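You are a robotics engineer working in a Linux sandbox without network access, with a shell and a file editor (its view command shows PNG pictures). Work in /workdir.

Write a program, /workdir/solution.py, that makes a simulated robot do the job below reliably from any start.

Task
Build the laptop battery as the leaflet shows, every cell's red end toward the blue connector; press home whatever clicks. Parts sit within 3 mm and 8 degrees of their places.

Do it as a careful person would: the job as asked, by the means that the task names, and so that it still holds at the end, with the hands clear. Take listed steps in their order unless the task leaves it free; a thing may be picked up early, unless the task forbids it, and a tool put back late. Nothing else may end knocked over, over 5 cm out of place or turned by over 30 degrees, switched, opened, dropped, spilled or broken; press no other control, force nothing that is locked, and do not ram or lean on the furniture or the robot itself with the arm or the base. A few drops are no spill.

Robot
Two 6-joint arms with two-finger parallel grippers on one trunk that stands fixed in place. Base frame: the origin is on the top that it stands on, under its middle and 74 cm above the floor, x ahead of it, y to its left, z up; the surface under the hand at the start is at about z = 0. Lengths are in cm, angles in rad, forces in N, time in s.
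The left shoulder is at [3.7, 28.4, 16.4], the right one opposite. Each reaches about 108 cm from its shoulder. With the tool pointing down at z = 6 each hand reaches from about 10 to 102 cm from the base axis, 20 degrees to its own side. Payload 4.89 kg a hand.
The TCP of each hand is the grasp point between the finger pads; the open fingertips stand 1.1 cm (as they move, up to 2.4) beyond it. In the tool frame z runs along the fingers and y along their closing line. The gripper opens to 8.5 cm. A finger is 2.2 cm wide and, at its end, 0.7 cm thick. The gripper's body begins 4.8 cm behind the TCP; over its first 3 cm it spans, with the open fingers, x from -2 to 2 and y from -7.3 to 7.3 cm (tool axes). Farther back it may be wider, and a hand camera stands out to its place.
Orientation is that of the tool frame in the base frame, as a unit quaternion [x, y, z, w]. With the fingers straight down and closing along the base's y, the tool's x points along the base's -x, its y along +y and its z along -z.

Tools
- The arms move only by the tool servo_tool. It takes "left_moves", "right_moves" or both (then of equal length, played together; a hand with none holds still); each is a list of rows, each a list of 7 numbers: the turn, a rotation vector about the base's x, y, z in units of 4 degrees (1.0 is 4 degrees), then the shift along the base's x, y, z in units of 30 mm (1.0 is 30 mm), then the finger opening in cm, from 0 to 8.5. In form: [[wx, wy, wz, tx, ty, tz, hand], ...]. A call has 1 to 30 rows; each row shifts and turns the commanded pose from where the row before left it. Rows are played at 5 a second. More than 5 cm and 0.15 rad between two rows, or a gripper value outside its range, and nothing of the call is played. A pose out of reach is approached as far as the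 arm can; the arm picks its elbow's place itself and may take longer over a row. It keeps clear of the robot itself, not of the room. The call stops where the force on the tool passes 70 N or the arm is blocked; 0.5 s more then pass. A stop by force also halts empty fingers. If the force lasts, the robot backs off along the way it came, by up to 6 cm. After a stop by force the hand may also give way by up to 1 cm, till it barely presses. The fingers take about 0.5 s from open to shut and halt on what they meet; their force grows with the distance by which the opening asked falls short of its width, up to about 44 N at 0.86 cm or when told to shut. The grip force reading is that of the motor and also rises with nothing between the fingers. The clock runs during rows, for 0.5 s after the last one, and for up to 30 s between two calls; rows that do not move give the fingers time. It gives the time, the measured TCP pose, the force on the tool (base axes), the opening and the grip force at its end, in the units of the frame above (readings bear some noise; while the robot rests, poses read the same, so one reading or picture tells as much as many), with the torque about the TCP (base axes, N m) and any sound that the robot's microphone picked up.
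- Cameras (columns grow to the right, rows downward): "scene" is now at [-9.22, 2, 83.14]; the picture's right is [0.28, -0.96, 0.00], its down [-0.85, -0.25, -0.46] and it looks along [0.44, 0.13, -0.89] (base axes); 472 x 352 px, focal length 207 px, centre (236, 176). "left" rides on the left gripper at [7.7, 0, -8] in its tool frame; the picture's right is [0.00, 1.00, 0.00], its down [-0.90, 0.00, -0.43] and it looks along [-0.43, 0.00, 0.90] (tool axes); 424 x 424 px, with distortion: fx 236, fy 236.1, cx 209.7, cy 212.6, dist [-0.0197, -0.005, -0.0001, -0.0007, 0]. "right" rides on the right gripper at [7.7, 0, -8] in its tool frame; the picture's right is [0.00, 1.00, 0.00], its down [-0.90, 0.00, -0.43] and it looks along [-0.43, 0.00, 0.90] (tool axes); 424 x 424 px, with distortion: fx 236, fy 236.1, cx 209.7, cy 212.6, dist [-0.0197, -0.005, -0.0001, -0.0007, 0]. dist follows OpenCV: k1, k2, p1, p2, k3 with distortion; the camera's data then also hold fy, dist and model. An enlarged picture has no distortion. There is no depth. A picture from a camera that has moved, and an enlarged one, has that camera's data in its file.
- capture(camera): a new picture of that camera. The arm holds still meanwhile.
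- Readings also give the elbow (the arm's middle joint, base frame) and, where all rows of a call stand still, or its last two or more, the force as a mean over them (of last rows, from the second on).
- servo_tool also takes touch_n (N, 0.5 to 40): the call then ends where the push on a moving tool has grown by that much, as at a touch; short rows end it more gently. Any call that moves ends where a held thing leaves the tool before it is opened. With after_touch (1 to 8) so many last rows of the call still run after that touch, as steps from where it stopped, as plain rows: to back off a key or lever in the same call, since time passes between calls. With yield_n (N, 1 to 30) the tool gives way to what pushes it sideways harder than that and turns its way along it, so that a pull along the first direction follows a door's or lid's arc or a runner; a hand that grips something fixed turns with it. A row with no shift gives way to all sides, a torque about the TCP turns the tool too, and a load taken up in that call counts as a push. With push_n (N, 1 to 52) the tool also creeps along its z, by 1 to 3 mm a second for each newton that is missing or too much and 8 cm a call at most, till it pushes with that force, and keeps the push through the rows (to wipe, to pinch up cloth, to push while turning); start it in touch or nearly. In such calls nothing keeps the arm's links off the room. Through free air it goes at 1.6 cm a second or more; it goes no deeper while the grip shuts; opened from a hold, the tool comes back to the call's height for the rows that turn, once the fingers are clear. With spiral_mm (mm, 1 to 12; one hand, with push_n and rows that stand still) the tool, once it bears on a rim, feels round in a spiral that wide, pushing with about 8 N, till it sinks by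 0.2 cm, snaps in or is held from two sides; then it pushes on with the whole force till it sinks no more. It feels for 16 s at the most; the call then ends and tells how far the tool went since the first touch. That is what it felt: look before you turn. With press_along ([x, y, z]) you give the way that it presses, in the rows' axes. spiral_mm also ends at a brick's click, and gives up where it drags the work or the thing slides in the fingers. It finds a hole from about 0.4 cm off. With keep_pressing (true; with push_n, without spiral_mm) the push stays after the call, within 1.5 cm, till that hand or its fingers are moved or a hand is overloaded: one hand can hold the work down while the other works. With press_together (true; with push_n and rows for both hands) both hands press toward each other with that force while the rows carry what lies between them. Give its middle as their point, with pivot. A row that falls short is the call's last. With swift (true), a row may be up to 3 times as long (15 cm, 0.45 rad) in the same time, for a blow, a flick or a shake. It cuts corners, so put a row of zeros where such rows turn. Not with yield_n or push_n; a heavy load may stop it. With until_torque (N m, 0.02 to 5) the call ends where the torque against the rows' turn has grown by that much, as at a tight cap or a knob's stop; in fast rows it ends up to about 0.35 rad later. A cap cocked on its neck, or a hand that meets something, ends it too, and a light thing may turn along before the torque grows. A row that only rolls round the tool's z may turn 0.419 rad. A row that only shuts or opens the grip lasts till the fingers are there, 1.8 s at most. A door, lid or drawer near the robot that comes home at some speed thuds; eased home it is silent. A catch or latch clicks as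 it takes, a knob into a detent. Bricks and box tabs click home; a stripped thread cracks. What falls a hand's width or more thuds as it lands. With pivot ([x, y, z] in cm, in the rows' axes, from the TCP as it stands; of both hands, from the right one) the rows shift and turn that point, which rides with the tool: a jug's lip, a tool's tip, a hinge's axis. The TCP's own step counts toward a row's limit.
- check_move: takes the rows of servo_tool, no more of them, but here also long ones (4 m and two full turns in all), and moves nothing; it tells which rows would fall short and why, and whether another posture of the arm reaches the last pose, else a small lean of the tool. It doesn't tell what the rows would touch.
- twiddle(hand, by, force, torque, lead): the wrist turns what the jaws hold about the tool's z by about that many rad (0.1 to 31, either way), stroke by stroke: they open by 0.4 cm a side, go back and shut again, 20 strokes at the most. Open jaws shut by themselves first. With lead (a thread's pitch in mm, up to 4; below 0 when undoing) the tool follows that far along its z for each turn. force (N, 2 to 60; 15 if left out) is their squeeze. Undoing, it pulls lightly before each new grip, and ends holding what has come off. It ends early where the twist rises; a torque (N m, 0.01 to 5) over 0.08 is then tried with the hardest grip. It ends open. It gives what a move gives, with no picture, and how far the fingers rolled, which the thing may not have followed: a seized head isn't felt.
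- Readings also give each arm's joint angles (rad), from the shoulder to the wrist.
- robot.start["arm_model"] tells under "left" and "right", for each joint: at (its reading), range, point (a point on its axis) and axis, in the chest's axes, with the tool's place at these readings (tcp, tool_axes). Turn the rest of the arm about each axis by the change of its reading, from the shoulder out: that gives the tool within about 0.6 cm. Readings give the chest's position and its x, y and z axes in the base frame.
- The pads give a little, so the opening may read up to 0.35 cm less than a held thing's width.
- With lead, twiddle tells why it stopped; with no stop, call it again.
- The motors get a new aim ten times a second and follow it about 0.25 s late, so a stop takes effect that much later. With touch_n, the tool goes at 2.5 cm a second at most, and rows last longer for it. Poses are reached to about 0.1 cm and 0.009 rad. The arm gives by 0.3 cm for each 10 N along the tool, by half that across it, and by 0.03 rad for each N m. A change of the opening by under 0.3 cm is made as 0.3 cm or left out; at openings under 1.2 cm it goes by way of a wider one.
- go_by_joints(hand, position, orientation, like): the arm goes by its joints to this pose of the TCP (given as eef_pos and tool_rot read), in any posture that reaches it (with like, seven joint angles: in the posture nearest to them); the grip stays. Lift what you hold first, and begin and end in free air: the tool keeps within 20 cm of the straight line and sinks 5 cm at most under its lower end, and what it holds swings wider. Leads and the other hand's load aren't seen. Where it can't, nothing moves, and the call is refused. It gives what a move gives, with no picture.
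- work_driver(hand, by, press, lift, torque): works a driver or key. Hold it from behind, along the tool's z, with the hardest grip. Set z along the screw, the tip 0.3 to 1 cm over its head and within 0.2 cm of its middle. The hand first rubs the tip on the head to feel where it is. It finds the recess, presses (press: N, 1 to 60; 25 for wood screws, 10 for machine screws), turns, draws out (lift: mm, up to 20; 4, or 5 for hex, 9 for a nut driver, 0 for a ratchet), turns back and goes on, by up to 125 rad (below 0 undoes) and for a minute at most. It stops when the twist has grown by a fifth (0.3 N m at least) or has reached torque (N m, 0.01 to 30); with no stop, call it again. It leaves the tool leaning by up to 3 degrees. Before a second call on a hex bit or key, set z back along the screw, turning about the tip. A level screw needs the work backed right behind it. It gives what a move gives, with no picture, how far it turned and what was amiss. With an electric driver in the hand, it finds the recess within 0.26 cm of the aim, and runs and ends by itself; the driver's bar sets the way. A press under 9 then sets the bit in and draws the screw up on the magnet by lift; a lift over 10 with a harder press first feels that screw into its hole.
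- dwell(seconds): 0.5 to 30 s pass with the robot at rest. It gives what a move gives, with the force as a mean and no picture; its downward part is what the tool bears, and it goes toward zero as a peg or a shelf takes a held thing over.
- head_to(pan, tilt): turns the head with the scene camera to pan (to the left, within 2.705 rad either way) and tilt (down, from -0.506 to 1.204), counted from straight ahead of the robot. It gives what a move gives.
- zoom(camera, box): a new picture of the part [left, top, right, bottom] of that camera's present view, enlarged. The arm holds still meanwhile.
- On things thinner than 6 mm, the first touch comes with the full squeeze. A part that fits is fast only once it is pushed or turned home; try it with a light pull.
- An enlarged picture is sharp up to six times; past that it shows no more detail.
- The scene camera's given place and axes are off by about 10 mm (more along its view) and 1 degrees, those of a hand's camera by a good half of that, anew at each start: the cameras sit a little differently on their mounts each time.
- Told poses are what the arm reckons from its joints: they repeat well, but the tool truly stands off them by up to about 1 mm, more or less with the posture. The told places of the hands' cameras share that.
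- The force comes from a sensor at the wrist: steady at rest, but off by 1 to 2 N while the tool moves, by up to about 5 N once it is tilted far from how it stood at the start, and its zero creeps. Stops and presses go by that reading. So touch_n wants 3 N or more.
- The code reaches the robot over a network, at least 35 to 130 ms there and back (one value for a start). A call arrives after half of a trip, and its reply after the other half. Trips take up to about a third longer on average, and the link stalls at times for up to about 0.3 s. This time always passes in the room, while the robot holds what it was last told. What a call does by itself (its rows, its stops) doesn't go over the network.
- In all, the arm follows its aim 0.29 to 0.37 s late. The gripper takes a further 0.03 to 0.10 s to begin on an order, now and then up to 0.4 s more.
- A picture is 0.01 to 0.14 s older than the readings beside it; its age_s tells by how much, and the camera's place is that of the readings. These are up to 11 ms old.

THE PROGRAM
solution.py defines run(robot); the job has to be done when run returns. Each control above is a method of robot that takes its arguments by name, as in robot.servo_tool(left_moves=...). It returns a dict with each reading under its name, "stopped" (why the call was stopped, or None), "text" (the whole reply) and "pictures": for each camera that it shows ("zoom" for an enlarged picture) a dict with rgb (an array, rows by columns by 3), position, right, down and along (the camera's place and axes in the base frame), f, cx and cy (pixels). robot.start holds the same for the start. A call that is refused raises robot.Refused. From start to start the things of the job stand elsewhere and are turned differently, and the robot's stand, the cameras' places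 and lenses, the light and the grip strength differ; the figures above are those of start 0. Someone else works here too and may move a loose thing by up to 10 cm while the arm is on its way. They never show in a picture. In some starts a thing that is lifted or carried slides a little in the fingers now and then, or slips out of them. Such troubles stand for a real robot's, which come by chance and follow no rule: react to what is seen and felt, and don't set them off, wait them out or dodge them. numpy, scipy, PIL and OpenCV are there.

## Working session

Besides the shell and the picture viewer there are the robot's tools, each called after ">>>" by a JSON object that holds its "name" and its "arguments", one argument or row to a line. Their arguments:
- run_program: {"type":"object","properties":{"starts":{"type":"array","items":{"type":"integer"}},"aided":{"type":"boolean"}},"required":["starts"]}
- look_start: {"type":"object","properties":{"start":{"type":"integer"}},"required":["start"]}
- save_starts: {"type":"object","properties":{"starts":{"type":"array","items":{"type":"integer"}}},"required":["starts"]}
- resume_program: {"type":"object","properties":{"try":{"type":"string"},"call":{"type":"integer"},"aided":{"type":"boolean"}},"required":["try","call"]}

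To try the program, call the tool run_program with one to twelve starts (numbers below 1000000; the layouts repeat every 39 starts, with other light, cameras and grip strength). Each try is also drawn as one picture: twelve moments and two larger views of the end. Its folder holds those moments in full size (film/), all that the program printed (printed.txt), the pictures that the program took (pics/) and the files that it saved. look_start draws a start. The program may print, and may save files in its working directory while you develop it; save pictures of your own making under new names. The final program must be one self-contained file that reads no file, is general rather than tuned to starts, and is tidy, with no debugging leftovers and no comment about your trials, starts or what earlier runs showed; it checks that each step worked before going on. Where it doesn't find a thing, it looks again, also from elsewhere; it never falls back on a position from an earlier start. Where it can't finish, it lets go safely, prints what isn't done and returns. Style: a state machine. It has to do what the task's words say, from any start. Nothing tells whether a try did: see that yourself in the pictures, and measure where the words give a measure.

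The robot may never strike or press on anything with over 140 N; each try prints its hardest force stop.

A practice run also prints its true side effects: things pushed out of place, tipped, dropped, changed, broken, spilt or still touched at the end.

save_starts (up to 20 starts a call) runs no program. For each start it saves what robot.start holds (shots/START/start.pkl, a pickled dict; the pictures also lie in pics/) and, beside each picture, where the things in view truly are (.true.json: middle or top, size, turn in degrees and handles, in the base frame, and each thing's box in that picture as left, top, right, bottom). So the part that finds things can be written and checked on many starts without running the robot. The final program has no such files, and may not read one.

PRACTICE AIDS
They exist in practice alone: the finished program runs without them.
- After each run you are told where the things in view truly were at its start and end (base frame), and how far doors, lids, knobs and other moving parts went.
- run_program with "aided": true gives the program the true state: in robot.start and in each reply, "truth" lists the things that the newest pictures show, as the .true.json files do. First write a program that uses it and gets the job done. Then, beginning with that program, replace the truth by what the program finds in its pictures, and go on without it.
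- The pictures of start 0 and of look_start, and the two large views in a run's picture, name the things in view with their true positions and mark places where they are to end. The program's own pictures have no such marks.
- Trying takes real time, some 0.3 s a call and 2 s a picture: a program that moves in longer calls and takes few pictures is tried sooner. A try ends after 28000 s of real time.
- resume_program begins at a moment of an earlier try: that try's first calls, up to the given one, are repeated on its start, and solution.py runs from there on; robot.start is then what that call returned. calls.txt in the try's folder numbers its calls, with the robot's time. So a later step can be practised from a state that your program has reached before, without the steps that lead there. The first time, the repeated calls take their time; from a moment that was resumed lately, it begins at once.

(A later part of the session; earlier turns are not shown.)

```bash
cd /workdir && cat src/c_vision.py src/d_shell.py
```

```text
# ---------------------------------------------------------------- pictures

HUES = {"red": (3, 20, 0.40), "green": (140, 42, 0.27), "gold": (43, 13, 0.48), "blue": (218, 20, 0.42),
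        "orange": (24, 9, 0.60)}


def ramp(values, middle, width):
    return np.clip((values - middle) / width + 0.5, 0, 1)


class View:
    """One picture with its camera."""

    def __init__(self, picture, arm):
        self.arm = arm
        self.told = Pose(picture["position"] + arm.offset, np.column_stack([picture[k] for k in ("right", "down", "along")]))
        self.f, self.centre = picture["f"], vec(picture["cx"], picture["cy"])
        rgb = cv2.GaussianBlur(picture["rgb"].astype(np.float32) / 255, (0, 0), 0.7)
        if arm.white is None:
            arm.white = self.colour_cast(rgb)
        self.rgb = rgb / arm.white
        self.grey = self.rgb.mean(axis=2)
        self.hue, self.saturation, self.value = cv2.split(cv2.cvtColor(self.rgb, cv2.COLOR_RGB2HSV))
        self.maps, self.blind = {}, np.zeros(self.grey.shape, np.float32)
        self.hide(hand_solids(arm.pose, arm.width)[:FINGER_BOXES], 0.04)

    @staticmethod
    def colour_cast(rgb):
        """The colour of the pale things that fill most of a wide view."""
        pixels = rgb.reshape(-1, 3)
        top = pixels.max(axis=1)
        pale = pixels[(top > np.median(top) * 0.7) & (top < 0.98) & (pixels.min(axis=1) > 0.68 * top)]
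        cast = np.mean(pale / pale.mean(axis=1, keepdims=True), axis=0) if len(pale) else np.ones(3)
        return cast.astype(np.float32)

    @property
    def camera(self):
        return self.told @ self.arm.mount

    def project(self, points):
        q = self.camera.local(points)
        return self.centre + self.f * q[..., :2] / np.maximum(q[..., 2:], 0.1)

    def scale(self, point):
        """Pixels to the cm at a point."""
        return self.f / max(self.camera.local(point)[2], 0.1)

    def rays(self, pixels):
        q = (np.asarray(pixels, float) - self.centre) / self.f
        return np.concatenate([q, np.ones_like(q[..., :1])], axis=-1) @ self.camera.R.T

    def at_height(self, pixels, z):
        rays, origin = self.rays(pixels), self.camera.p
        return origin + rays * ((z - origin[2]) / np.minimum(rays[..., 2:], -0.05))

    def inside(self, pixels, margin=0):
        return np.all((pixels >= margin) & (pixels <= np.array(self.grey.shape[::-1]) - 1 - margin), axis=-1)

    def sample(self, image, pixels):
        return map_coordinates(image, [pixels[..., 1], pixels[..., 0]], order=1, mode="nearest")

    def tint(self, name):
        """How much each pixel has the named colour or shade."""
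        if name not in self.maps:
            self.maps[name] = self.make_tint(name).astype(np.float32)
        return self.maps[name]

    def make_tint(self, name):
        if name == "cell":
            return np.minimum(1, cv2.morphologyEx(self.tint("green") + self.tint("red"), cv2.MORPH_CLOSE, np.ones((5, 5))))
        if name == "circuit":
            hue = cv2.cvtColor(cv2.GaussianBlur(self.rgb, (0, 0), 1.2), cv2.COLOR_RGB2HSV)[..., 0]
            return self.tint("green") * (1 - 0.7 * ramp(hue, 153, 14))
        if name == "bright":
            return np.log(np.maximum(self.rgb.min(axis=2), 0.03)) * 2.2
        if name == "dark":
            return -np.minimum(self.value / np.percentile(self.value, 85), 1) * 1.8
        if name == "pale":
            shrink = 2 / self.scale(self.at_height(vec(212, 212), 1))
            small = cv2.resize(np.clip(self.grey * 200, 1, 255).astype(np.uint8), None, None, shrink, shrink, cv2.INTER_AREA)
            return self.grey * 200 / cv2.resize(cv2.medianBlur(small, 15), self.grey.shape[::-1]) * (self.saturation < 0.25)
        hue, spread, least = HUES[name]
        return ramp(spread - np.abs(wrap(self.hue - hue)), 0, 8) * ramp(self.saturation, least, 0.2) * ramp(self.value, 0.1, 0.08)

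    def mask(self, tint, level, operation=cv2.MORPH_OPEN, pixels=3):
        return cv2.morphologyEx((self.tint(tint) > level).astype(np.uint8), operation, np.ones((pixels, pixels))) > 0

    def hide(self, solids, margin):
        """Marks the pixels that the solids cover as telling nothing of what is behind them."""
        for solid in solids:
            points = solid.corners(margin)
            if self.camera.local(points)[:, 2].min() > 0.5:
                cv2.fillConvexPoly(self.blind, cv2.convexHull(self.project(points).round().astype(np.int32)), 1)

    def blobs(self, mask, z):
        """The patches of a mask as (middle, area, outline), laid on the level z."""
        count, labels, stats, middles = cv2.connectedComponentsWithStats((mask & (self.blind < 0.5)).astype(np.uint8))
        found = []
        for index in range(1, count):
            if stats[index, cv2.CC_STAT_AREA] >= 4:
                middle, across, down = self.at_height(middles[index] + [[0, 0], [1, 0], [0, 1]], z)
                area = stats[index, cv2.CC_STAT_AREA] * np.linalg.norm(np.cross(across - middle, down - middle))
                hull = cv2.convexHull(np.argwhere(labels == index)[:, ::-1].astype(np.int32))[:, 0]
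                found.append((middle, area, self.at_height(hull, z)))
        return found

    def edges(self, points, pose, tint, sign, reach):
        """Spots on the outline of a convex body, their outward normals, and where the picture has its edge."""
        pixels = self.project(pose(points))
        order = ConvexHull(pixels, qhull_options="QJ").vertices
        nexts = np.roll(order, -1)
        sides = pixels[nexts] - pixels[order]
        lengths = np.maximum(np.linalg.norm(sides, axis=1), 1e-9)
        counts = np.round(lengths / max(5, lengths.sum() / 110)).astype(int)
        counts = np.maximum(counts, (5 if len(order) <= 6 else 1) * (lengths > 2))
        index = np.repeat(np.arange(len(order)), counts)
        share = np.concatenate([np.linspace(0, 1, n + 2)[1:-1] for n in counts])[:, None]
        spots = points[order[index]] * (1 - share) + points[nexts[index]] * share
        normals = sides[index][:, ::-1] * (1, -1) / lengths[index][:, None]
        pixels = self.project(pose(spots))
        shown = self.inside(pixels, 4) & (self.sample(self.blind, pixels) < 0.5)
        spots, normals, pixels = spots[shown], normals[shown], pixels[shown]
        if not len(spots):
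            return spots, normals, pixels, np.zeros(0, bool)
        span = max(2.0, reach * self.scale(pose.p))
        band = int(np.clip(span / 2, 4, 8))
        offsets = np.arange(-int(2 * span) - band, int(2 * span) + band + 1) / 2
        sums = np.cumsum(self.sample(self.tint(tint), pixels[:, None] + offsets[:, None] * normals[:, None]), axis=1)
        steps = (2 * sums[:, band:-band] - sums[:, :-2 * band] - sums[:, 2 * band:]) / band
        steps = sign * steps if sign else np.abs(steps)
        offsets = offsets[band:-band] + 0.25
        best = np.argmax(steps * (1 - 0.35 * (offsets / span) ** 2), axis=1)
        peak = steps[np.arange(len(best)), best]
        near = np.abs(offsets - offsets[best][:, None]) <= band / 2
        weights = np.maximum(steps - 0.6 * peak[:, None], 0) * near + 1e-9 * near
        shift = (weights * offsets).sum(axis=1) / weights.sum(axis=1)
        return spots, normals, pixels + shift[:, None] * normals, peak > 0.25


LEVEL = vec(0.5, 0.5, 0.02, 0.1, 0.1, 10)


def fit(kind, start, views, spread, frame=np.eye(3), reach=0.5):
    """Moves a model till its outline lies on the edges in the views; gives the pose and the share of the outline found.

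    spread tells how far the pose may be from start: in cm along, and in degrees about, the axes of frame.
    """
    spread = np.concatenate([spread[:3], np.radians(spread[3:])])
    delta, support = np.zeros(6), 0.0

    def moved(d):
        return Pose(start.p + frame @ d[:3], Rotation.from_rotvec(frame @ d[3:]).as_matrix() @ start.R)

    for span in (reach, reach, reach / 2, max(reach / 4, 0.08), 0.07):
        pose = moved(delta)
        matches = [(view, *view.edges(points, pose, tint, sign, span))
                   for view in views for points, tint, sign in kind.outlines(view, pose)]
        matches = [m for m in matches if len(m[1])]
        if not matches:
            return start, 0.0
        found = np.concatenate([m[4] for m in matches])
        grain = np.concatenate([np.full(len(m[1]), np.hypot(0.012, 0.5 / m[0].scale(pose.p))) for m in matches])

        def misses(d):
            at = moved(d)
            return np.concatenate([((view.project(at(spots)) - edge) * normals).sum(axis=1) / view.scale(pose.p)
                                   for view, spots, normals, edge, _ in matches])

        for _ in range(4):
            miss = misses(delta)
            slopes = np.column_stack([(misses(delta + 1e-4 * e) - miss) / 1e-4 for e in np.eye(6)])
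            weight = found / (1 + (miss / np.maximum(span / 3, grain)) ** 2) / (8 * grain ** 2)
            normal = slopes.T @ (slopes * weight[:, None]) + np.diag(spread ** -2.0)
            delta = delta - np.linalg.solve(normal, slopes.T @ (weight * miss) + delta / spread ** 2)
        support = np.sum(found * np.exp(-(misses(delta) / (0.03 + 2 * grain)) ** 2)) / max(len(found), 12)
    return moved(delta), support


def outline_merit(view, plane, outline):
    """How well a line of points in the x, y plane of a pose runs along edges in a view, give or take a little shift."""
    shifts = np.array(list(product(np.arange(-10, 11) * 0.015, repeat=2)))
    channels, total = cv2.split(np.log(view.rgb + 0.03)), 0
    for a, b in zip(outline, outline[1:]):
        spots = np.linspace(a, b, round(np.linalg.norm(b - a) / 0.02))[1:-1] + shifts[:, None]
        step = 0.025 * unit(vec(b[1] - a[1], a[0] - b[0]))
        inner, outer = (view.project(plane.p + (spots + side * step) @ plane.R[:, :2].T) for side in (1, -1))
        contrast = np.linalg.norm([view.sample(channel, inner) - view.sample(channel, outer) for channel in channels], axis=0)
        total = total + np.sqrt(contrast).sum(axis=1)
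    return total.max()


def triangulate(view_a, pixels_a, view_b, pixels_b):
    """Where the rays through matched pixels meet, and by how much they miss each other."""
    a, b = view_a.rays(pixels_a), view_b.rays(pixels_b)
    gap = view_b.camera.p - view_a.camera.p
    across = np.cross(a, b)
    square = (across ** 2).sum(axis=1)
    along = (np.cross(gap, b) * across).sum(axis=1) / square
    return view_a.camera.p + a * along[:, None], np.abs(across @ gap) / np.sqrt(square)


def rectangle(outline):
    """Middle, length, width and heading of the smallest rectangle round a level outline."""
    (x, y), (a, b), heading = cv2.minAreaRect(outline[:, :2].astype(np.float32))
    return vec(x, y, outline[0, 2]), max(a, b), min(a, b), heading if a >= b else heading + 90


# ---------------------------------------------------------------- the lower shell
# Its frame: the origin is under its middle, on the board; x runs toward the connector, y toward the
# protection board's channel, z up.

SHELL_SIZE = vec(24.18, 5.6, 1.0)
FLOOR = WALL = 0.2
MIDDLE_RIB = -0.25
ROWS = (0.85, -1.35)
SLOTS = (-11.175, -4.315, 2.545, 9.405)
BAYS = (-7.745, -0.885, 5.975)
PEGS = (-5.775, 1.085, 7.945)
CROSSES = np.array([(bay + 2.64, row, FLOOR) for bay in BAYS for row in ROWS])
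ROUND_ENDS = np.array([(end * u, row, 0.5) for end in (-1, 1) for u in (9.5, 10.5, 11.5, 13.3, 14.1, 15) for row in ROWS])
BOARD_SIZE, BOARD_MIDDLE = vec(68, 27, 1.0), vec(0, 0.5, -0.5)


def find_crosses(view, z, guess=None):
    """The shell's rough pose from the red plus signs on its floor and its dark ends, and the pixel of each whole sign."""
    marks = np.array([middle for middle, area, _ in view.blobs(view.tint("red") > 0.3, z) if 0.06 < area < 0.7])
    lightness = np.minimum(view.value / np.percentile(view.value, 85), 1) - 0.5
    best, spots, most = None, None, 3.5
    for a, b, cross in product(marks, marks, CROSSES[:4]):
        scale = np.linalg.norm(b - a) / (BAYS[1] - BAYS[0])
        if abs(scale - 1) > 0.2:
            continue
        rotation = turn(UP, bearing(b - a))
        pattern = a + scale * (CROSSES - cross) @ rotation.T
        pose = Pose(pattern.mean(axis=0) - rotation @ CROSSES.mean(axis=0), rotation)
        hits = np.sum(np.linalg.norm(pattern[:, None] - marks, axis=2).min(axis=1) < 0.4)
        ends = view.project(a + scale * (ROUND_ENDS - cross) @ rotation.T)
        beyond = np.sign(np.abs(ROUND_ENDS[:, 0]) - SHELL_SIZE[0] / 2)
        merit = hits + np.mean(view.sample(lightness, ends) * view.inside(ends) * beyond)
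        likely = hits > 4 if guess is None else pose.cm_from(guess) < 3.3 and pose.degrees_from(guess) < 15
        if likely and merit > most:
            best, spots, most = pose, pattern, merit
    if best is None:
        return None, {}
    redness = np.maximum(view.rgb[..., 0] - view.rgb[..., 1] - 0.04, 0)
    rows, columns = np.indices(redness.shape)
    found = {}
    for index, cross in enumerate(spots):
        mark = marks[np.argmin(np.linalg.norm(marks - cross, axis=1))]
        pixel, radius = view.project(mark), 0.6 * view.scale(mark)
        if np.linalg.norm(mark - cross) < 0.4 and view.inside(pixel, radius):
            weights = redness * (np.hypot(columns - pixel[0], rows - pixel[1]) < radius)
            weights = np.minimum(weights, 0.6 * weights.max())
            pixel = vec((weights * columns).sum(), (weights * rows).sum()) / weights.sum()
            arms = view.at_height(pixel, mark[2]) + 0.26 * np.array([best.R[:, 0], -best.R[:, 0], best.R[:, 1], -best.R[:, 1]])
            if view.sample(weights, view.project(arms)).min() > 0.6 * weights.max():
                found[index] = pixel
    return best, found


def solve_mount(arm, sightings, shell):
    """Finds how the camera really sits on the hand, and the shell's pose, from the crosses in several views."""
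    def unpack(q):
        return (Pose(q[:3], Rotation.from_rotvec(q[3:6]).as_matrix()),
                Pose(shell.p + q[6:9], turn(UP, q[9]) @ shell.R))

    def misses(q):
        arm.mount, pose = unpack(q)
        seen = [(view.project(pose(CROSSES[i])) - pixel) / view.scale(pose(CROSSES[i]))
                for view, crosses in sightings for i, pixel in crosses.items()]
        return np.concatenate([np.ravel(seen), 0.02 * q[:3], 1.2 * q[3:6]])

    result = least_squares(misses, np.zeros(10), loss="soft_l1", f_scale=0.03, x_scale="jac")
    error = np.sqrt(np.mean(misses(result.x)[:-6] ** 2))
    return unpack(result.x)[1], error


def find_board(views, board):
    """The job board's pose from the white brackets round the shell, in a view from above each end; None if they don't show."""
    shifts, middles = np.array([(u, v, 0) for u, v in product(np.arange(-25, 26) / 10, repeat=2)]), []
    for end, view in zip((-1, 1), sorted(views, key=lambda view: board.local(view.camera.p)[0])):
        contrasts = []
        for side, (tip, outward) in product((-1, 1), (((10.9, 3.35, 0.5), Y), ((12.65, 1.6, 0.5), X))):
            bar = np.linspace(tip, (12.65, 3.35, 0.5), 8)
            inner, outer = (view.project(board((bar + out * outward) * (end, side, 1) + shifts[:, None])) for out in (0, 0.45))
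            contrasts.append(np.mean(np.log((view.sample(view.grey, inner) + 0.02) / (view.sample(view.grey, outer) + 0.02)), axis=1))
        merits = np.min(contrasts, axis=0)
        if merits.max() < 0.12:
            return None
        middles.append(12 * end * X + shifts[merits > 0.85 * merits.max()].mean(axis=0))
    return board @ flat_pose(np.mean(middles, axis=0), bearing(middles[1] - middles[0]))


RIM_SHIFTS = np.arange(-70, 71) / 100


def rim_merits(view, shell, ends, outward):
    """How well a stretch of the shell's rim shows at each of RIM_SHIFTS along outward: as two steps up, and then no more."""
    margin = round(100 * WALL)
    across = np.arange(-70 - margin, 71 + margin) / 100
    pixels = view.project(shell(np.linspace(*ends, 40)[:, None] + across[:, None] * outward))
    shown = np.all(view.inside(pixels) & (view.sample(view.blind, pixels) < 0.5) | (np.abs(across) > 0.3), axis=1)
    if shown.sum() < 10:
        return np.zeros(len(RIM_SHIFTS))
    shades = np.log(view.sample(view.grey, pixels[shown]) + 0.02)
    steps = np.clip(gaussian_filter1d(np.median(shades, axis=0), 2, order=1) * 100, -4, 4)
    inner, outer, beyond = steps[:-2 * margin], steps[margin:-margin], steps[2 * margin:]
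    return np.maximum(0, np.sqrt(np.maximum(inner, 0) * np.maximum(outer, 0)) - np.abs(beyond))


def measure_shell(views, shell):
    """The shell's pose from its rim in a view from above each of its ends; None if too little of the rim shows."""
    length, width, top = SHELL_SIZE * (0.5, 0.5, 1)
    views = sorted(views, key=lambda view: shell.local(view.camera.p)[0])
    for _ in range(2):
        pairs = [[rim_merits(view, shell, [(end * length, v, top) for v in (-1, 1)], end * X) for end, view in zip((-1, 1), views)]]
        pairs += [[rim_merits(view, shell, [(end * u, side * width, top) for u in (6.5, 10)], side * Y) for side in (-1, 1)]
                  for end, view in zip((-1, 1), views)]
        merits = [gaussian_filter1d(low[::-1] + high, 3) * (1 - RIM_SHIFTS ** 2) for low, high in pairs]
        if min(merit.max() for merit in merits) < 0.3:
            return None
        along, left, right = (RIM_SHIFTS[np.argmax(merit)] for merit in merits)
        shell = shell @ flat_pose((along, (left + right) / 2, 0), np.degrees((right - left) / 16.5))
    return shell


LEAFLET_SIZE, LEAFLET_PANEL, LEAFLET_LEAN = vec(42, 31, 0.6), 8.05, 60


def leaflet_pose(foot, yaw, lean=LEAFLET_LEAN):
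    """The leaflet's frame: the origin in the middle of its lower edge, x along that edge, y up the sheet."""
    return Pose(foot, turn(UP, yaw) @ turn(X, lean))


def find_leaflet(view_a, view_b, guess):
    """The leaflet's pose, from the print on it as seen from two places; None if too little of it shows."""
    per_cm = 6
    xs, ys = np.meshgrid(np.arange(-34, 34, 1 / per_cm), np.arange(-3, 30, 1 / per_cm))
    sheet = guess(np.dstack([xs, ys, 0 * xs]))
    images, usable = [], np.ones(xs.shape, bool)
    for view in (view_a, view_b):
        pixels = view.project(sheet)
        usable &= view.inside(pixels, 6) & (view.sample(cv2.dilate(view.blind, np.ones((15, 15))), pixels) < 0.5)
        grey = view.sample(view.grey, pixels)
        images.append(np.clip(128 + 200 * (grey / (cv2.GaussianBlur(grey, (0, 0), 12) + 0.02) - 1), 0, 255).astype(np.uint8))
    first = cv2.goodFeaturesToTrack(images[0], 500, 0.003, 3, mask=usable.astype(np.uint8))
    if first is None:
        return None
    second = cv2.calcOpticalFlowPyrLK(images[0], images[1], first, None, winSize=(15, 15), maxLevel=2)[0]
    pixels = [view.project(guess(np.column_stack([spots[:, 0] / per_cm + (-34, -3), np.zeros(len(spots))])))
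              for view, spots in ((view_a, first), (view_b, second))]
    points, gaps = triangulate(view_a, pixels[0], view_b, pixels[1])
    points = points[(gaps < 0.2) & (points[:, 2] > guess.p[2] + 1.5) & (np.abs(guess.local(points)[:, 2]) < 8)]
    if len(points) < 30:
        return None
    local = guess.local(points)
    terms = np.column_stack([np.ones(len(local)), local[:, 0], local[:, 1]])
    plane = vec(np.median(local[:, 2]), 0, 0)
    for softness in (1.0, 0.3, 0.1):
        plane = least_squares(lambda q: terms @ q - local[:, 2], plane, loss="cauchy", f_scale=softness).x
    on = points[np.abs(terms @ plane - local[:, 2]) < 0.3]
    if len(on) < 30:
        return None
    normal = guess.R @ unit(vec(-plane[1], -plane[2], 1))
    rotation = axes(np.cross(UP, normal), normal)
    middle = on.mean(axis=0)
    return centre_leaflet((view_a, view_b), Pose(middle + rotation[:, 1] * (guess.p[2] - middle[2]) / rotation[2, 1], rotation))


def centre_leaflet(views, leaflet):
    """The pose slid along the sheet till the lines ruled round its five panels fit; None if they don't all show."""
    xs, ys = np.meshgrid(np.arange(-450, 451) / 10, np.arange(1.5, 14, 0.25))
    grooves = []
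    for view in views:
        pixels = view.project(leaflet(np.dstack([xs, ys, 0 * xs])))
        shown = view.inside(pixels, 4) & (view.sample(cv2.dilate(view.blind, np.ones((9, 9))), pixels) < 0.5)
        grooves.append(np.ma.masked_array(gaussian_filter1d(np.log(view.sample(view.grey, pixels) + 0.02), 2.5, order=2), ~shown))
    shifts, lines = np.arange(-240, 241) / 10, 1000 * np.ma.median(np.ma.vstack(grooves), axis=0).filled(0)
    faintest = np.interp(shifts[:, None] + LEAFLET_PANEL * np.arange(-2.5, 3), xs[0], lines).min(axis=1)
    return leaflet.shifted(leaflet.R[:, 0] * shifts[np.argmax(faintest)]) if faintest.max() > 0.8 else None
```

```bash
cd /workdir && sed -n 1,330p src/e_parts.py
```

```text
# ---------------------------------------------------------------- the parts
# A part's own axes are the shell's axes once it is in its place.

class Grip:
    """A way to hold a part, and what that is for: to "fit" it, to "move", to "roll" it over or to "pass" it on."""

    def __init__(self, kind, part_pose, purpose, cost, pad_end, approach, closing, landing=None):
        self.kind, self.part_pose, self.purpose, self.cost = kind, part_pose, purpose, cost
        self.width = 2 * kind.extent(closing)
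        askew = purpose == "move" and max(abs(closing)) < 0.99
        self.narrowest = min(kind.size) if askew else self.width        # a part that is taken askew may turn square
        hand = Pose(pad_end - fingertip(self.width) * approach, np.column_stack([np.cross(closing, approach), closing, approach]))
        self.held = hand.inverse()                                      # the part's pose in the tool's frame
        self.landing = -part_pose.R[2] if landing is None else landing  # its own way that is down when it is put aside
        self.flush = pad_end @ approach > kind.boundary(approach)       # whether the fingertips reach past its underside
        self.grounded = False                                           # and have to be felt down onto what bears it
        self.opening = self.stops = None

    def tool_at(self, part_pose):
        return part_pose @ self.held.inverse()

    @property
    def tool(self):
        return self.tool_at(self.part_pose)

    @property
    def from_above(self):
        return self.tool.R[2, 2] < -0.62

    @property
    def bite(self):
        """How much of a pad, in square cm, lies against the part."""
        pad = [(x, 0, fingertip(self.width) - z) for x, z in product(np.arange(-1.05, 1.1, 0.1), np.arange(0.05, 2, 0.1))]
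        return 0.01 * np.sum(self.kind.solid(self.held).distance(pad) < 0)

    @property
    def landing_height(self):
        """How high the part's middle is when it, or else the pad, first touches what it is put aside on."""
        pad = hand_solids(self.held.inverse(), self.width)[0]
        return max(self.kind.extent(self.landing), np.max(pad.corners() @ self.landing))


def lowest_axis(pose):
    """The own axis of a pose, with its sign, that points most nearly down."""
    index = np.argmax(np.abs(pose.R[2]))
    return -np.sign(pose.R[2, index]) * np.eye(3)[index]


def laid_flat(pose):
    """The pose turned the least so that one of its own axes points straight down."""
    down = pose.R @ lowest_axis(pose)
    return pose.turned(turn(np.cross(down, -UP) + 1e-9, angle_between(down, -UP)), pose.p)


def top_up(pose):
    """Of the poses of a part whose top and bottom are alike, the one with its z the higher."""
    return pose if pose.R[2, 2] >= 0 else pose @ spin(X, 180)


def toward_robot(direction):
    return bearing(-direction if direction[0] > 0 else direction)


class Kind:
    """What all parts of one kind have in common."""

    name, size, tint = "", None, ""
    closing = Y                 # the own axis along which the fingers close to put it in
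    depth = 0.6                 # how far the fingertips then reach below its top
    leans, shifts = (0,), (0,)  # how the hand may lean about the closing line for that, and stand off its middle
    skews = (0,)                # how far off square the fingers may close on it, only to move it
    slacks = (1.1, 0.6)         # how much wider than the part the fingers open to reach for it
    release = 0.5               # and to let go of it in the shell
    twins = (0, 180)            # turns about its z after which it looks the same
    entry = 1.3                 # height over its seat at which it can first meet something
    caught = 0.28               # if it stops higher than this over its seat, it has missed its place
    gentle = 4                  # the force with which it is felt in
    steps = vec(0.09, 0.09, 2)  # the steps along, across and round in which its place is felt for
    snaps = False               # whether it has to be pressed home
    play = None                 # how far along and across it may be seen off its seat, if that has to be looked at
    press_points = (0,)         # where along its x the fingertips press or feel its top
    field, leeway = 8.0, 180    # the span of a close picture, and how far a side view may swing
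    free = vec(0.6, 0.6, 0.5, 6, 6, 10)

    def __init__(self):
        self.points = skin(np.outer(self.size, (-0.5, 0.5)), 0.8)

    # shape

    def solid(self, pose):
        return Solid(pose, self.size)

    def extent(self, direction):
        """How far the part reaches from its middle in one of its own directions."""
        return np.abs(direction) @ self.size / 2

    def boundary(self, direction):
        """How far it is from its middle to its surface in one of its own directions."""
        return np.min(self.size / 2 / np.maximum(np.abs(direction), 1e-6))

    def turned_by(self, pose, seat):
        return pose.degrees_from(seat)

    # seeing it

    def outlines(self, view, pose):
        """Convex pieces of the model: own points, the tint that sets it off, and whether it has more or less of it."""
        return [(corners(self.size), self.tint, 1)]

    def spot(self, view, bench):
        """Rough poses of the parts of this kind that a picture shows."""
        return []

    def measure(self, pose, views, reach=0.6):
        return fit(self, pose, views, self.free, reach=reach)

    def sides(self, pose):
        """The ways, as azimuths, from which it is looked at besides from above."""
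        return (180,)

    def candidates(self, pose, views, bench):
        """Poses near the given one that may be the part's, each with how well the views bear it out."""
        starts = [pose] + [spotted for spotted in self.spot(views[0], bench) if 0.3 < spotted.cm_from(pose) < 5]
        return [self.measure(start.raised(rise), views, 0.9) for start in starts
                for rise in ((0, 1, -1) if bench.over_shell(start.p, 2) else (0,))]

    def named(self, pose, views):
        """Of the poses that have the same outline, the one that the part is to be known by."""
        return pose

    def recognise(self, part, views, bench):
        """The part's pose, and how well the views bear that out."""
        fits = [bench.lay(self, views, *result) for result in self.candidates(part.pose, views, bench)]
        fits = [(pose, support * (1 if bench.bears(part, pose) else 0.6)) for pose, support in fits
                if not bench.accounted_for(self, pose, but=part)]
        pose, support = max(fits, key=lambda result: result[1] + 0.1 * (laid_flat(result[0]).degrees_from(result[0]) < 1),
                            default=(part.pose, 0.0))
        return self.named(pose, views), support

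    # holding it

    def holds(self, pose, purpose, cost, closing, down, reach, leans=(0,), shifts=(0,)):
        """Grips that close along one own direction and come along another, till the fingertips are reach past the middle."""
        for sign, lean, shift in product((1, -1), leans, shifts):
            pad_end = down * (reach - PAD_HALF * abs(np.sin(np.radians(lean)))) + shift * np.cross(closing, down)
            yield Grip(self, pose, purpose, cost + abs(lean) / 12 + abs(shift), pad_end, turn(closing, lean) @ down, sign * closing)

    def fitting_grips(self, pose, place):
        reach = (place.depth or self.depth) - self.size[2] / 2
        return self.holds(pose, "fit", 0, self.closing, -UP, reach, self.leans, self.shifts)

    def righting_grips(self, pose):
        """Grips for a part that does not lie as it is to go in."""
        return []

    def moving_grips(self, pose):
        for axis, skew in product(np.eye(3), self.skews):
            if abs(axis @ pose.R[2]) < 0.6 and 2 * self.extent(axis) < 7.5:
                down = square_to(-pose.R[2], axis)
                closing, half, cost = turn(down, skew) @ axis, self.boundary(down), 10 + abs(skew) / 8
                if half < 0.3:
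                    yield from self.holds(pose, "move", cost, closing, down, half + 0.1, (0,), (0, 0.6, -0.6, 1.5, -1.5))
                    continue
                for depth, shallow in ((min(1.1, 2 * half - 0.12), 0), (0.5, 2))[:1 + (half > 0.5)]:
                    grips = self.holds(pose, "move", cost + shallow, closing, down, depth - half, (0, 15, -15, 30, -30), (0, 0.6, -0.6))
                    yield from (grip for grip in grips if grip.bite > 0.3)

    def grips(self, pose, place):
        return [*self.fitting_grips(pose, place), *self.righting_grips(pose), *self.moving_grips(pose)]


class Slab(Kind):
    """A thin part that goes in on edge; its bottom tapers."""

    TAPER = vec(0.11, 0.11, 0.18)
    passing_shifts = (0,)   # where along it one hand may hold it out to the other

    def ends(self, pose):
        """Frames in the middles of both ends of its upper face, with x outward, y toward its top and z out of the face."""
        thin, long = np.eye(3)[np.argsort(self.size)[[0, 2]]]
        face = thin * np.sign(thin @ pose.R[2])
        return [pose @ Pose((end + face) * self.size / 2, np.column_stack([end, UP, face])) for end in (long, -long)]

    def uprightness(self, end, view):
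        """How much better one of its ends fits a view as it is than upside down."""
        half, (cut, _, rise) = self.size[2] / 2, self.TAPER
        outline = np.array([(-0.5, half), (0, half), (0, rise - half), (-cut, -half), (-0.5, -half)])
        return outline_merit(view, end, outline) - outline_merit(view, end, outline * (1, -1))

    def righting_grips(self, pose):
        """If it lies flat: grips across its top and bottom edges, from which the other hand can take it."""
        down = -pose.R[2]
        if max(abs(down[2]), abs(down[np.argmax(self.size)])) > 0.35:
            return []
        return self.holds(pose, "pass", 3, square_to(UP, down), down, self.boundary(down) + 0.1, (0,), self.passing_shifts)


class Plate(Slab):
    name, size, tint = "contact plate", vec(0.12, 4.6, 1.8), "bright"
    leans, slacks, entry, caught, press_points, leeway = (0, 12, -12), (1.0, 0.6), 1.2, 0.55, (), 60
    play, passing_shifts, DOMES = (0.55, 0.3), (0, 0.4, -0.4), 1.1

    def solid(self, pose):
        return Solid(pose, (0.25, 4.6, 1.8))

    def extent(self, direction):
        return max(super().extent(direction), 0.125)

    def domes(self, side):
        return [np.vstack([ring((side * x, y, 0), r, Y, UP, 16) for x, r in ((0.06, 0.44), (0.125, 0.22))])
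                for y in (-self.DOMES, self.DOMES)]

    def outlines(self, view, pose):
        facing = unit(pose.local(view.camera.p))
        pieces = []
        if pose.R[2, 2] > 0.7 and facing[2] > 0.3:
            pieces.append((corners(self.size * (1, 1, 0), (0, 0, 0.9)), "bright", 1))
        if abs(facing[0]) > 0.22:
            pieces += [(dome, "gold", 1) for dome in self.domes(np.sign(facing[0]))] + [(corners(self.size), "bright", 0)]
        return pieces

    def dome_pairs(self, view, z, slack):
        domes = [middle for middle, area, _ in view.blobs(view.tint("gold") > 0.3, z) if 0.05 < area < 1.0]
        return [(a, b) for i, a in enumerate(domes) for b in domes[:i] if abs(np.linalg.norm(a - b) - 2 * self.DOMES) < slack]

    def spot(self, view, bench):
        for a, b in self.dome_pairs(view, bench.top + 0.8, 0.33):
            yield Pose((a + b) / 2, axes(square_to(view.camera.p - a, unit(a - b)), UP))
        for _, _, outline in view.blobs(view.tint("pale") > 1.8, bench.top + 1.8):
            middle, length, width, heading = rectangle(outline)
            if abs(length - self.size[1]) < 0.5 and width < 0.45 and bench.over_shell(middle):
                yield flat_pose(middle - 0.9 * UP, heading - 90)

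    def sides(self, pose):
        front = bearing(pose.R[:, 0] * np.sign(pose.R[2, 0] + 0.3) + 1e-3 * pose.R[:, 2])
        return front - 35, front + 35

    def candidates(self, pose, views, bench):
        if bench.over_shell(pose.p):
            standing, support = fit(STANDING_PLATE, flat_pose(pose.p, bearing(pose.R[:, 1]) - 90), views, vec(0.6, 0.6, 0.6, 8, 0.1, 10), pose.R)
            yield standing, support - 0.25
        else:
            yield self.measure(pose, views, 0.4)
        domes = self.locate_domes(pose, views)
        if domes is None:
            return
        along = unit(domes[1] - domes[0])
        for tip in range(-75, 91, 15):
            start = Pose(domes.mean(axis=0), axes(np.cross(along, UP), square_to(UP, along)) @ turn(Y, tip))
            start = start.shifted(-0.09 * np.sign(start.local(views[-1].camera.p)[0]) * start.R[:, 0])
            if start.p[2] - self.extent(start.R[2]) > bench.ground(start.p) - 0.35:
                yield fit(self, start, views, vec(0.1, 0.1, 0.1, 2, 8, 2), start.R, 0.2)

    def locate_domes(self, pose, views):
        """Where the pair of domes nearest to pose is, by the views that agree best about it; or None."""
        sightings = [[(view, np.array(pair)) for pair in self.dome_pairs(view, pose.p[2], 0.6)] for view in views]
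        found = []
        for these, those in combinations(sightings, 2):
            for (view_a, a), (view_b, b) in product(these, those):
                b = b if (a[1] - a[0]) @ (b[1] - b[0]) > 0 else b[::-1]
                domes, gaps = triangulate(view_a, view_a.project(a), view_b, view_b.project(b))
                off, misfit = np.linalg.norm(domes.mean(axis=0) - pose.p), abs(np.linalg.norm(domes[1] - domes[0]) - 2 * self.DOMES)
                if gaps.max() < 0.3 and misfit < 0.3 and off < 4:
                    found.append((off + 3 * (gaps.max() + misfit), domes))
        return min(found, key=lambda result: result[0], default=(0, None))[1]

    def named(self, pose, views):
        pose = top_up(pose)
        return pose if pose.local(views[-1].camera.p)[0] > 0 else pose @ spin(UP, 180)


class StandingPlate(Plate):
    """A plate as it shows in the shell, which its faces mirror: its top and, end-on, what of its end is over the rim."""

    def outlines(self, view, pose):
        facing = unit(pose.local(view.camera.p))[1]
        top = corners(self.size * (1, 1, 0), (0, 0, 0.9))
        end = corners((self.size[0], 0, 1.0), (0, np.sign(facing) * self.size[1] / 2, 0.4))
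        return [(piece, "bright", 1) for piece in ((top, end) if abs(facing) > 0.55 else (top,))]

    def measure(self, pose, views, reach=0.2):
        starts = [pose @ Pose((shift, 0, 0), turn(Y, lean)) for shift in (0, 0.18, -0.18) for lean in (0, 9, -9)]
        return max((fit(self, start, views, vec(0.2, 0.05, 0.05, 0.5, 10, 3), pose.R, reach) for start in starts),
                   key=lambda result: result[1])


class Cell(Kind):
    name, size, tint = "cell", vec(6.5, 1.8, 1.8), "cell"
    depth, leans, shifts, twins, entry, caught, field = 1.2, (0, 10, -10), (0, 0.4, -0.4), (0,), 2.1, 1.3, 10.0
    free = vec(0.8, 0.8, 0.6, 8, 8, 12)
    ROLLS = (0, 15, -15, 28, -28)

    def solid(self, pose):
        return Solid(pose, self.size, cylinder=True)

    def extent(self, direction):
        return 3.25 * abs(direction[0]) + 0.9 * np.hypot(*direction[1:])

    def turned_by(self, pose, seat):
        return angle_between(pose.R[:, 0], seat.R[:, 0])

    def outlines(self, view, pose):
        def tube(*xs):
            return np.vstack([ring((x, 0, 0), 0.89, Y, UP) for x in xs])
        return [(tube(-3.25, 3.16), "cell", 1), (tube(2.2, 3.16), "red", 1)]

    def measure(self, pose, views, reach=0.6):
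        pose, support = super().measure(pose, views, reach)
        return Pose(pose.p, axes(pose.R[:, 0], square_to(UP, pose.R[:, 0]))), support

    def spot(self, view, bench):
        body = np.array([(-x, y, 0) for x in np.linspace(1, 5.6, 10) for y in (-0.6, 0, 0.6)])
        for band, area, _ in view.blobs(view.tint("red") > 0.5, bench.top + 0.9):
            if 0.7 < area < 7:
                band = bench.settle(view, band, 0.9)
                green = np.array([view.sample(view.tint("green"), view.project(flat_pose(band, yaw)(body))).mean()
                                  for yaw in range(0, 360, 4)])
                peaks = [i for i in np.flatnonzero(green > 0.6) if np.argmax(np.roll(green, 5 - i)[:11]) == 5]
                fits = [self.measure(flat_pose(band, 4 * i) @ Pose((-2.7, 0, 0)), [view], 0.9) for i in peaks]
                pose, support = max(fits, key=lambda result: result[1], default=(None, 0.0))
                if support > 0.35:
                    yield pose

    def fitting_grips(self, pose, place):
        for roll in self.ROLLS:
            yield from self.holds(pose @ spin(X, roll), "fit", abs(roll) / 12, Y, -UP, self.depth - 0.9, self.leans, self.shifts)

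    def moving_grips(self, pose):
```

```bash
cd /workdir && sed -n 330,640p src/e_parts.py
```

```text
    def moving_grips(self, pose):
        for roll in self.ROLLS:
            yield from self.holds(pose @ spin(X, roll), "move", 10 + abs(roll) / 12, Y, -UP, 0.45,
                                  (0, 20, -20, 32, -32, 42, -42), (0, 1.4, -1.4))
        yield from self.holds(pose, "move", 16, X, -UP, 0.4, (0, 20, -20))
        yield from self.holds(pose, "move", 18, Y, -UP, 0.08, (0,), (0, 1.4, -1.4))
        for roll in self.ROLLS:
            yield from self.holds(pose @ spin(X, roll), "move", 20 + abs(roll) / 12, X, -UP, -0.2 - abs(roll) / 100)


class Box(Kind):
    """A part that is a plain box of one colour, and may lie on any of its faces."""

    free = vec(0.5, 0.5, 0.6, 15, 15, 15)
    FACES = (np.eye(3), turn(X, 90), turn(Y, 90))
    TIPS = [np.eye(3)] + [turn(axis, degrees) for axis in (X, Y) for degrees in (22, -22, 45, -45)]
    ROLL = 78

    def patches(self, view, z):
        """The patches of a close picture that may be this part, as View.blobs gives them."""
        least = 0.4 * np.prod(np.sort(self.size)[:2])
        return [blob for blob in view.blobs(view.mask(self.tint, 0.5, cv2.MORPH_CLOSE, 9), z) if blob[1] > least]

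    def candidates(self, pose, views, bench):
        yield self.measure(pose, views, 0.6)
        patches = [min(self.patches(view, pose.p[2]), key=lambda patch: np.linalg.norm(patch[0] - pose.p), default=None) for view in views]
        if None in patches:
            return
        shapes = [view.project(patch[2]).astype(np.float32) for view, patch in zip(views, patches)]
        middles = [vec(m["m10"], m["m01"])[None] / max(m["m00"], 1e-6) for m in map(cv2.moments, shapes)]
        middle = np.mean([triangulate(views[i - 1], middles[i - 1], views[i], middles[i])[0][0] for i in range(len(views))], axis=0)
        if not np.linalg.norm(middle - pose.p) < 4:
            return
        heading, body = rectangle(patches[0][2])[3], bevelled(self.size, 0.06)

        def overlap(guess):
            total = 0
            for view, shape in zip(views, shapes):
                hull = cv2.convexHull(view.project(guess(body)).astype(np.float32))
                both = cv2.intersectConvexConvex(hull, shape)[0]
                total += both / (cv2.contourArea(hull) + cv2.contourArea(shape) - both)
            return total

        guesses = [max((Pose(middle, turn(UP, heading + yaw) @ tip @ face) for yaw in range(0, 360, 10)), key=overlap)
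                   for tip in self.TIPS for face in self.FACES]
        for guess in guesses[:3] + sorted(guesses[3:], key=overlap)[-3:]:
            yield self.measure(guess, views, 0.25 + 0.05 * max(self.size))

    def named(self, pose, views):
        return top_up(pose)

    def righting_grips(self, pose):
        down = lowest_axis(pose)
        side = np.eye(3)[np.argmin(self.size[:2])]
        for aim in (side, -side) if down[2] > 0.5 else () if down[2] < -0.5 else (-UP,):
            closing = np.cross(down, aim)
            landing = turn(closing, self.ROLL) @ down
            for rank, lean in enumerate((35, 43, 28)):
                approach = turn(closing, lean) @ down
                pad = np.cross(approach, closing) * PAD_HALF
                lowest = (self.extent(down) - 0.12 - abs(pad @ down), self.extent(landing) - abs(pad @ landing), 0)
                pad_end = np.linalg.solve(np.array([down, landing, closing]), lowest)
                for sign in (1, -1):
                    yield Grip(self, pose, "roll", 3 + rank, pad_end, approach, sign * closing, landing)


class Block(Box):
    """A small box that goes in with its marked face up."""

    field, skews, slacks, gentle, snaps = 6.0, (0, 20, -20, 40, -40), (0.9, 0.5), 10, True

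    def outlines(self, view, pose):
        return [(bevelled(self.size, 0.06), self.tint, 1)]

    def spot(self, view, bench):
        small, middling, large = np.sort(self.size)
        for middle, area, outline in view.blobs(view.mask(self.tint, 0.4), bench.top + small / 2):
            _, length, width, heading = rectangle(outline)
            if 0.2 < area / (middling * large) < 2.6 and width > 0.75 * small and length < 1.7 * np.linalg.norm(self.size):
                yield flat_pose(bench.settle(view, middle, small / 2), heading)

    def sides(self, pose):
        return 140, 220

    def marked(self, view, pixels):
        """Which of the pixels have the colour of its mark."""
        raise NotImplementedError

    def plainness(self, view, pose, marked):
        """How plainly its top face shows the mark, given which points of that face have the mark's colour."""
        return marked.mean()

    def marking(self, view, pose):
        """How plainly its top face shows the mark; None if that face is not in plain view."""
        face = pose([(x, y, self.size[2] / 2) for x in np.linspace(-0.42, 0.42, 15) * self.size[0]
                     for y in np.linspace(-0.42, 0.42, 25) * self.size[1]])
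        pixels = view.project(face)
        if unit(view.camera.p - pose.p) @ pose.R[:, 2] < 0.25 or not view.inside(pixels).all():
            return None
        own = view.sample(view.tint(self.tint), pixels) > 0.5
        marked = self.marked(view, pixels) & ~own
        return self.plainness(view, pose, marked) if own.mean() > 0.3 and (own | marked).mean() > 0.7 else None

    def orient(self, pose, views):
        """The pose with its z out of the marked face; None if neither end face shows."""
        ends = (pose, pose @ spin(X, 180))
        shares = [max((s for s in (self.marking(view, end) for view in views) if s is not None), default=None) for end in ends]
        if shares[0] is None and shares[1] is None:
            return None
        return ends[int(np.argmax([0.1 if share is None else share for share in shares]))]

    def named(self, pose, views):
        return self.orient(pose, views) or pose


class Fuse(Block):
    name, size, tint = "thermal fuse", vec(1.2, 0.7, 1.4), "gold"
    depth, shifts, entry = 0.5, (0, 0.3, -0.3), 0.9

    def marked(self, view, pixels):
        return view.sample(view.saturation, pixels) < 0.4

    def plainness(self, view, pose, marked):
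        """By how much both pads are paler than the strip between them."""
        patch = np.array([(x, y, self.size[2] / 2) for x, y in product((-0.06, 0, 0.06), repeat=2)])
        spots = np.array([[patch + (x + pad, y, 0) for pad in (0, -0.32, 0.32)] for x, y in product((-0.09, 0, 0.09), repeat=2)])
        between, *pads = view.sample(view.saturation, view.project(pose(spots))).mean(axis=2).T
        return np.max(between - np.maximum(*pads))


class Connector(Block):
    name, size, tint = "connector", vec(1.2, 2.4, 2.2), "blue"
    depth, shifts, entry = 0.6, (0, 0.3, -0.3), 1.1

    def marked(self, view, pixels):
        return view.sample(view.rgb[..., 0] - 0.9 * view.rgb[..., 2], pixels) > 0


class Circuit(Slab, Box):
    name, size, tint = "protection board", vec(12.0, 0.3, 1.9), "circuit"
    depth, slacks, release, entry, caught, press_points, field, leeway = 0.45, (1.0, 0.6), 0.36, 1.2, 0.55, (-4, 4), 15.0, 60
    steps, play, passing_shifts = vec(0.12, 0.09, 0.7), (0.24, 0.4), (3.2, -3.2, 4.2, -4.2, 5, -5)
    free = vec(0.8, 0.8, 0.4, 10, 10, 6)

    def outlines(self, view, pose):
        points = np.vstack([corners(self.size - self.TAPER * UP, self.TAPER * UP / 2), corners(self.size - 2 * self.TAPER * (1, 1, 0))])
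        facing = unit(pose.local(view.camera.p))
        if abs(facing[1]) < 0.2:
            points[points[:, 2] * facing[2] < 0, 0] *= 0.85
        return [(points, self.tint, 1)]

    def patches(self, view, z):
        for level in (0.25, 0.55, 0.75, 0.9):
            for blob in view.blobs(view.mask(self.tint, level, pixels=2), z):
                _, length, width, _ = rectangle(blob[2])
                if 10.5 < length < 14.5 and width < 2.9:
                    yield blob

    def spot(self, view, bench):
        for _, _, outline in self.patches(view, bench.top + 0.95):
            middle, _, _, heading = rectangle(outline)
            yield flat_pose(bench.settle(view, middle, 0.95), heading)

    def sides(self, pose):
        return (toward_robot(np.cross(pose.R[:, 0], UP)),)

    def overhang(self, view, seat):
        """How far across from its seat its top edge, the lightest green there, shows in a view from above."""
        across = np.arange(-55, 56) / 100
        pixels = view.project(seat([[(x, y, self.size[2] / 2) for x in np.linspace(-5.5, 5.5, 45)] for y in across]))
        lightness = view.sample(view.tint("green") * view.value, pixels).mean(axis=1)
        return across[15:-15][np.argmax(np.convolve(lightness, np.ones(31), "valid"))]

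    def moving_grips(self, pose):
        yield from super().moving_grips(pose)
        down = square_to(-pose.R[2], X)
        yield from self.holds(pose, "move", 12, np.cross(X, down), down, self.extent(down) - 0.12, (0,), (0, 2, -2, 4, -4))


class Clamp(Box):
    name, size, tint = "cell clamp", vec(1.6, 3.4, 0.4), "bright"
    closing, depth, release, entry, gentle, snaps, field = X, 0.45, 0.6, 0.7, 8, True, 6.0

    def outlines(self, view, pose):
        facing = unit(pose.local(view.camera.p))[2]
        hole = [(ring((0, 0, 0.2 * np.sign(facing)), 0.16, X, Y, 12), "bright", -1)] if abs(facing) > 0.4 else []
        return [(corners(self.size), "bright", 1)] + hole

    def measure(self, pose, views, reach=0.6):
        pose, support = super().measure(pose, views, reach)
        inside = pose(skin(np.outer(self.size, (-0.35, 0.35)), 0.3))
        return pose, support * np.mean([view.sample(view.saturation, view.project(inside)) < 0.25 for view in views])

    def patches(self, view, z):
        for level in (1.22, 1.6, 2.2):
            for blob in view.blobs(view.mask("pale", level, pixels=max(2, int(0.22 * view.scale(view.at_height(vec(212, 212), z))))), z):
                _, length, width, _ = rectangle(blob[2])
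                if 1.3 < length < 4.6 and 0.3 < width < 2.4 and blob[1] > 0.72 * length * width:
                    yield blob

    def spot(self, view, bench):
        for _, _, outline in self.patches(view, bench.top + 1.1):
            middle, length, width, heading = rectangle(outline)
            if 2.9 < length < 4.2 and 1.2 < width < 2.2:
                yield flat_pose(bench.settle(view, middle, 1.1) - 0.1 * UP, wrap(heading, 180) - 90)

    def righting_grips(self, pose):
        """If it is upside down: grips by its ends with a corner of the pads, to tip it past its edge so that it falls over."""
        if pose.R[2, 2] > -0.7:
            yield from super().righting_grips(pose)
            return
        for closing, lean in product((Y, -Y), (46, 48)):
            approach = turn(closing, lean) @ UP
            pad_end = 0.1 * UP - 0.3 * np.cross(closing, UP) - PAD_HALF * np.cross(approach, closing)
            yield Grip(self, pose, "roll", 3, pad_end, approach, -closing, turn(closing, 110) @ UP)


class LevelClamp(Clamp):
    """A clamp as it shows on the board, from which its sides can't be told: by its uppermost face."""

    def outlines(self, view, pose):
        down = lowest_axis(pose)
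        return [(corners(self.size * (1 - np.abs(down)), -down * self.size / 2), "bright", 1)] + super().outlines(view, pose)[1:]


class Cover(Kind):
    name, size, tint = "upper shell", vec(24.18, 5.6, 1.7), "dark"
    depth, slacks, release, twins, entry, caught, field, leeway = 1.1, (1.4, 0.8), 1.0, (0,), 1.9, 0.32, 29.0, 60
    gentle, snaps, press_points = 8, True, (0, -8, 8)
    steps = vec(0.12, 0.08, 0.35)
    free = vec(0.8, 0.8, 0.6, 6, 6, 5)
    LABEL_SIZE, LABEL_MIDDLE = vec(14.5, 4.03, 0), vec(-1.8, 0, 0.85)

    def outlines(self, view, pose):
        return [(corners(self.size), "dark", 1), (corners(self.LABEL_SIZE, self.LABEL_MIDDLE), "dark", -1)]

    def measure(self, pose, views, reach=0.6):
        """Starts from that of the two poses with the label in the same place whose long end lies on dark."""
        long_end = [(x, y, 0.85) for x in np.linspace(9.5, 11.7, 6) for y in (-2.2, -1.2, 0, 1.2, 2.2)]
        poses = (pose, pose.turned(turn(pose.R[:, 2], 180), pose(self.LABEL_MIDDLE)))
        shades = [sum(view.sample(view.value, view.project(pose(long_end))).mean() for view in views) for pose in poses]
        return super().measure(poses[int(shades[1] < 0.9 * shades[0])], views, reach)

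    def spot(self, view, bench):
        light = (view.value > 0.38 * np.percentile(view.value, 85)) & (view.saturation < 0.35)
        light = cv2.morphologyEx(light.astype(np.uint8), cv2.MORPH_OPEN, np.ones((2, 2))) > 0
        for _, area, outline in view.blobs(light, bench.top + 1.7):
            middle, length, width, heading = rectangle(outline)
            if abs(length - self.LABEL_SIZE[0]) < 1.8 and abs(width - self.LABEL_SIZE[1]) < 0.8 and area > 0.6 * length * width:
                pose, support = self.measure(flat_pose(bench.settle(view, middle, 1.7), heading) @ Pose(-self.LABEL_MIDDLE), [view], 0.9)
                if support > 0.35:
                    yield pose

    def sides(self, pose):
        return (toward_robot(pose.R[:, 1]),)

    def moving_grips(self, pose):
        for reach in (0.25, -0.2):
            yield from self.holds(pose, "move", 10 - 4 * reach, Y, -UP, reach, (0, 15, -15), (0, 3, -3))


PLATE, CELL, FUSE, CONNECTOR, CIRCUIT, CLAMP, COVER = LOOSE_KINDS = (
    Plate(), Cell(), Fuse(), Connector(), Circuit(), Clamp(), Cover())
STANDING_PLATE, LEVEL_CLAMP = StandingPlate(), LevelClamp()


class Place:
    """One place in the shell that a part is to take."""

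    def __init__(self, kind, middle, depth=None, upright=()):
        self.kind, self.seat = kind, Pose(middle)
        self.depth = depth              # of the grip, where the shell leaves less room than usual
        self.upright = list(upright)    # the places of the plates that are to be seen upright before this one is filled
        self.filled, self.tries, self.corrections = False, 0, 0
        self.searched = False           # whether all the bench has been searched for its part
        self.snaps_before = 0           # how many snaps had been heard when it was begun

    def __str__(self):
        return "%s at (%.1f, %.1f) cm from the shell's middle" % (self.kind.name, *self.seat.p[:2])


def leaflet_steps():
    """The places in the leaflet's order."""
    plates = [Place(PLATE, (slot, MIDDLE_RIB, 1.1), depth=0.38 if slot == SLOTS[0] else None) for slot in SLOTS]
    cells = [Place(CELL, (bay, row, 1.1), upright=plates if (bay, row) == (BAYS[0], ROWS[0]) else ()) for row in ROWS for bay in BAYS]
    return [*plates, *cells,
            Place(FUSE, (10.88, -1.595, 1.4), upright=plates[3:]), Place(CONNECTOR, (10.88, 0.635, 1.5)),
            Place(CIRCUIT, (BAYS[1], 2.365, 1.15), upright=plates[1:3]),
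            *(Place(CLAMP, (peg, MIDDLE_RIB, 2.23)) for peg in PEGS),
            Place(COVER, (0, 0, 1.85), upright=plates[::3])]


class Part:
    """A loose part that has been seen."""

    def __init__(self, kind, pose):
        self.kind, self.pose = kind, pose
        self.failures = 0
        self.proven = False     # whether it has been recognised from close by
        self.doubted = None     # its pose when it last seemed to have moved
        self.pressed = False    # whether it has been pressed where it lies now
        self.inverted = False   # whether it is upside down, though it doesn't look it
```

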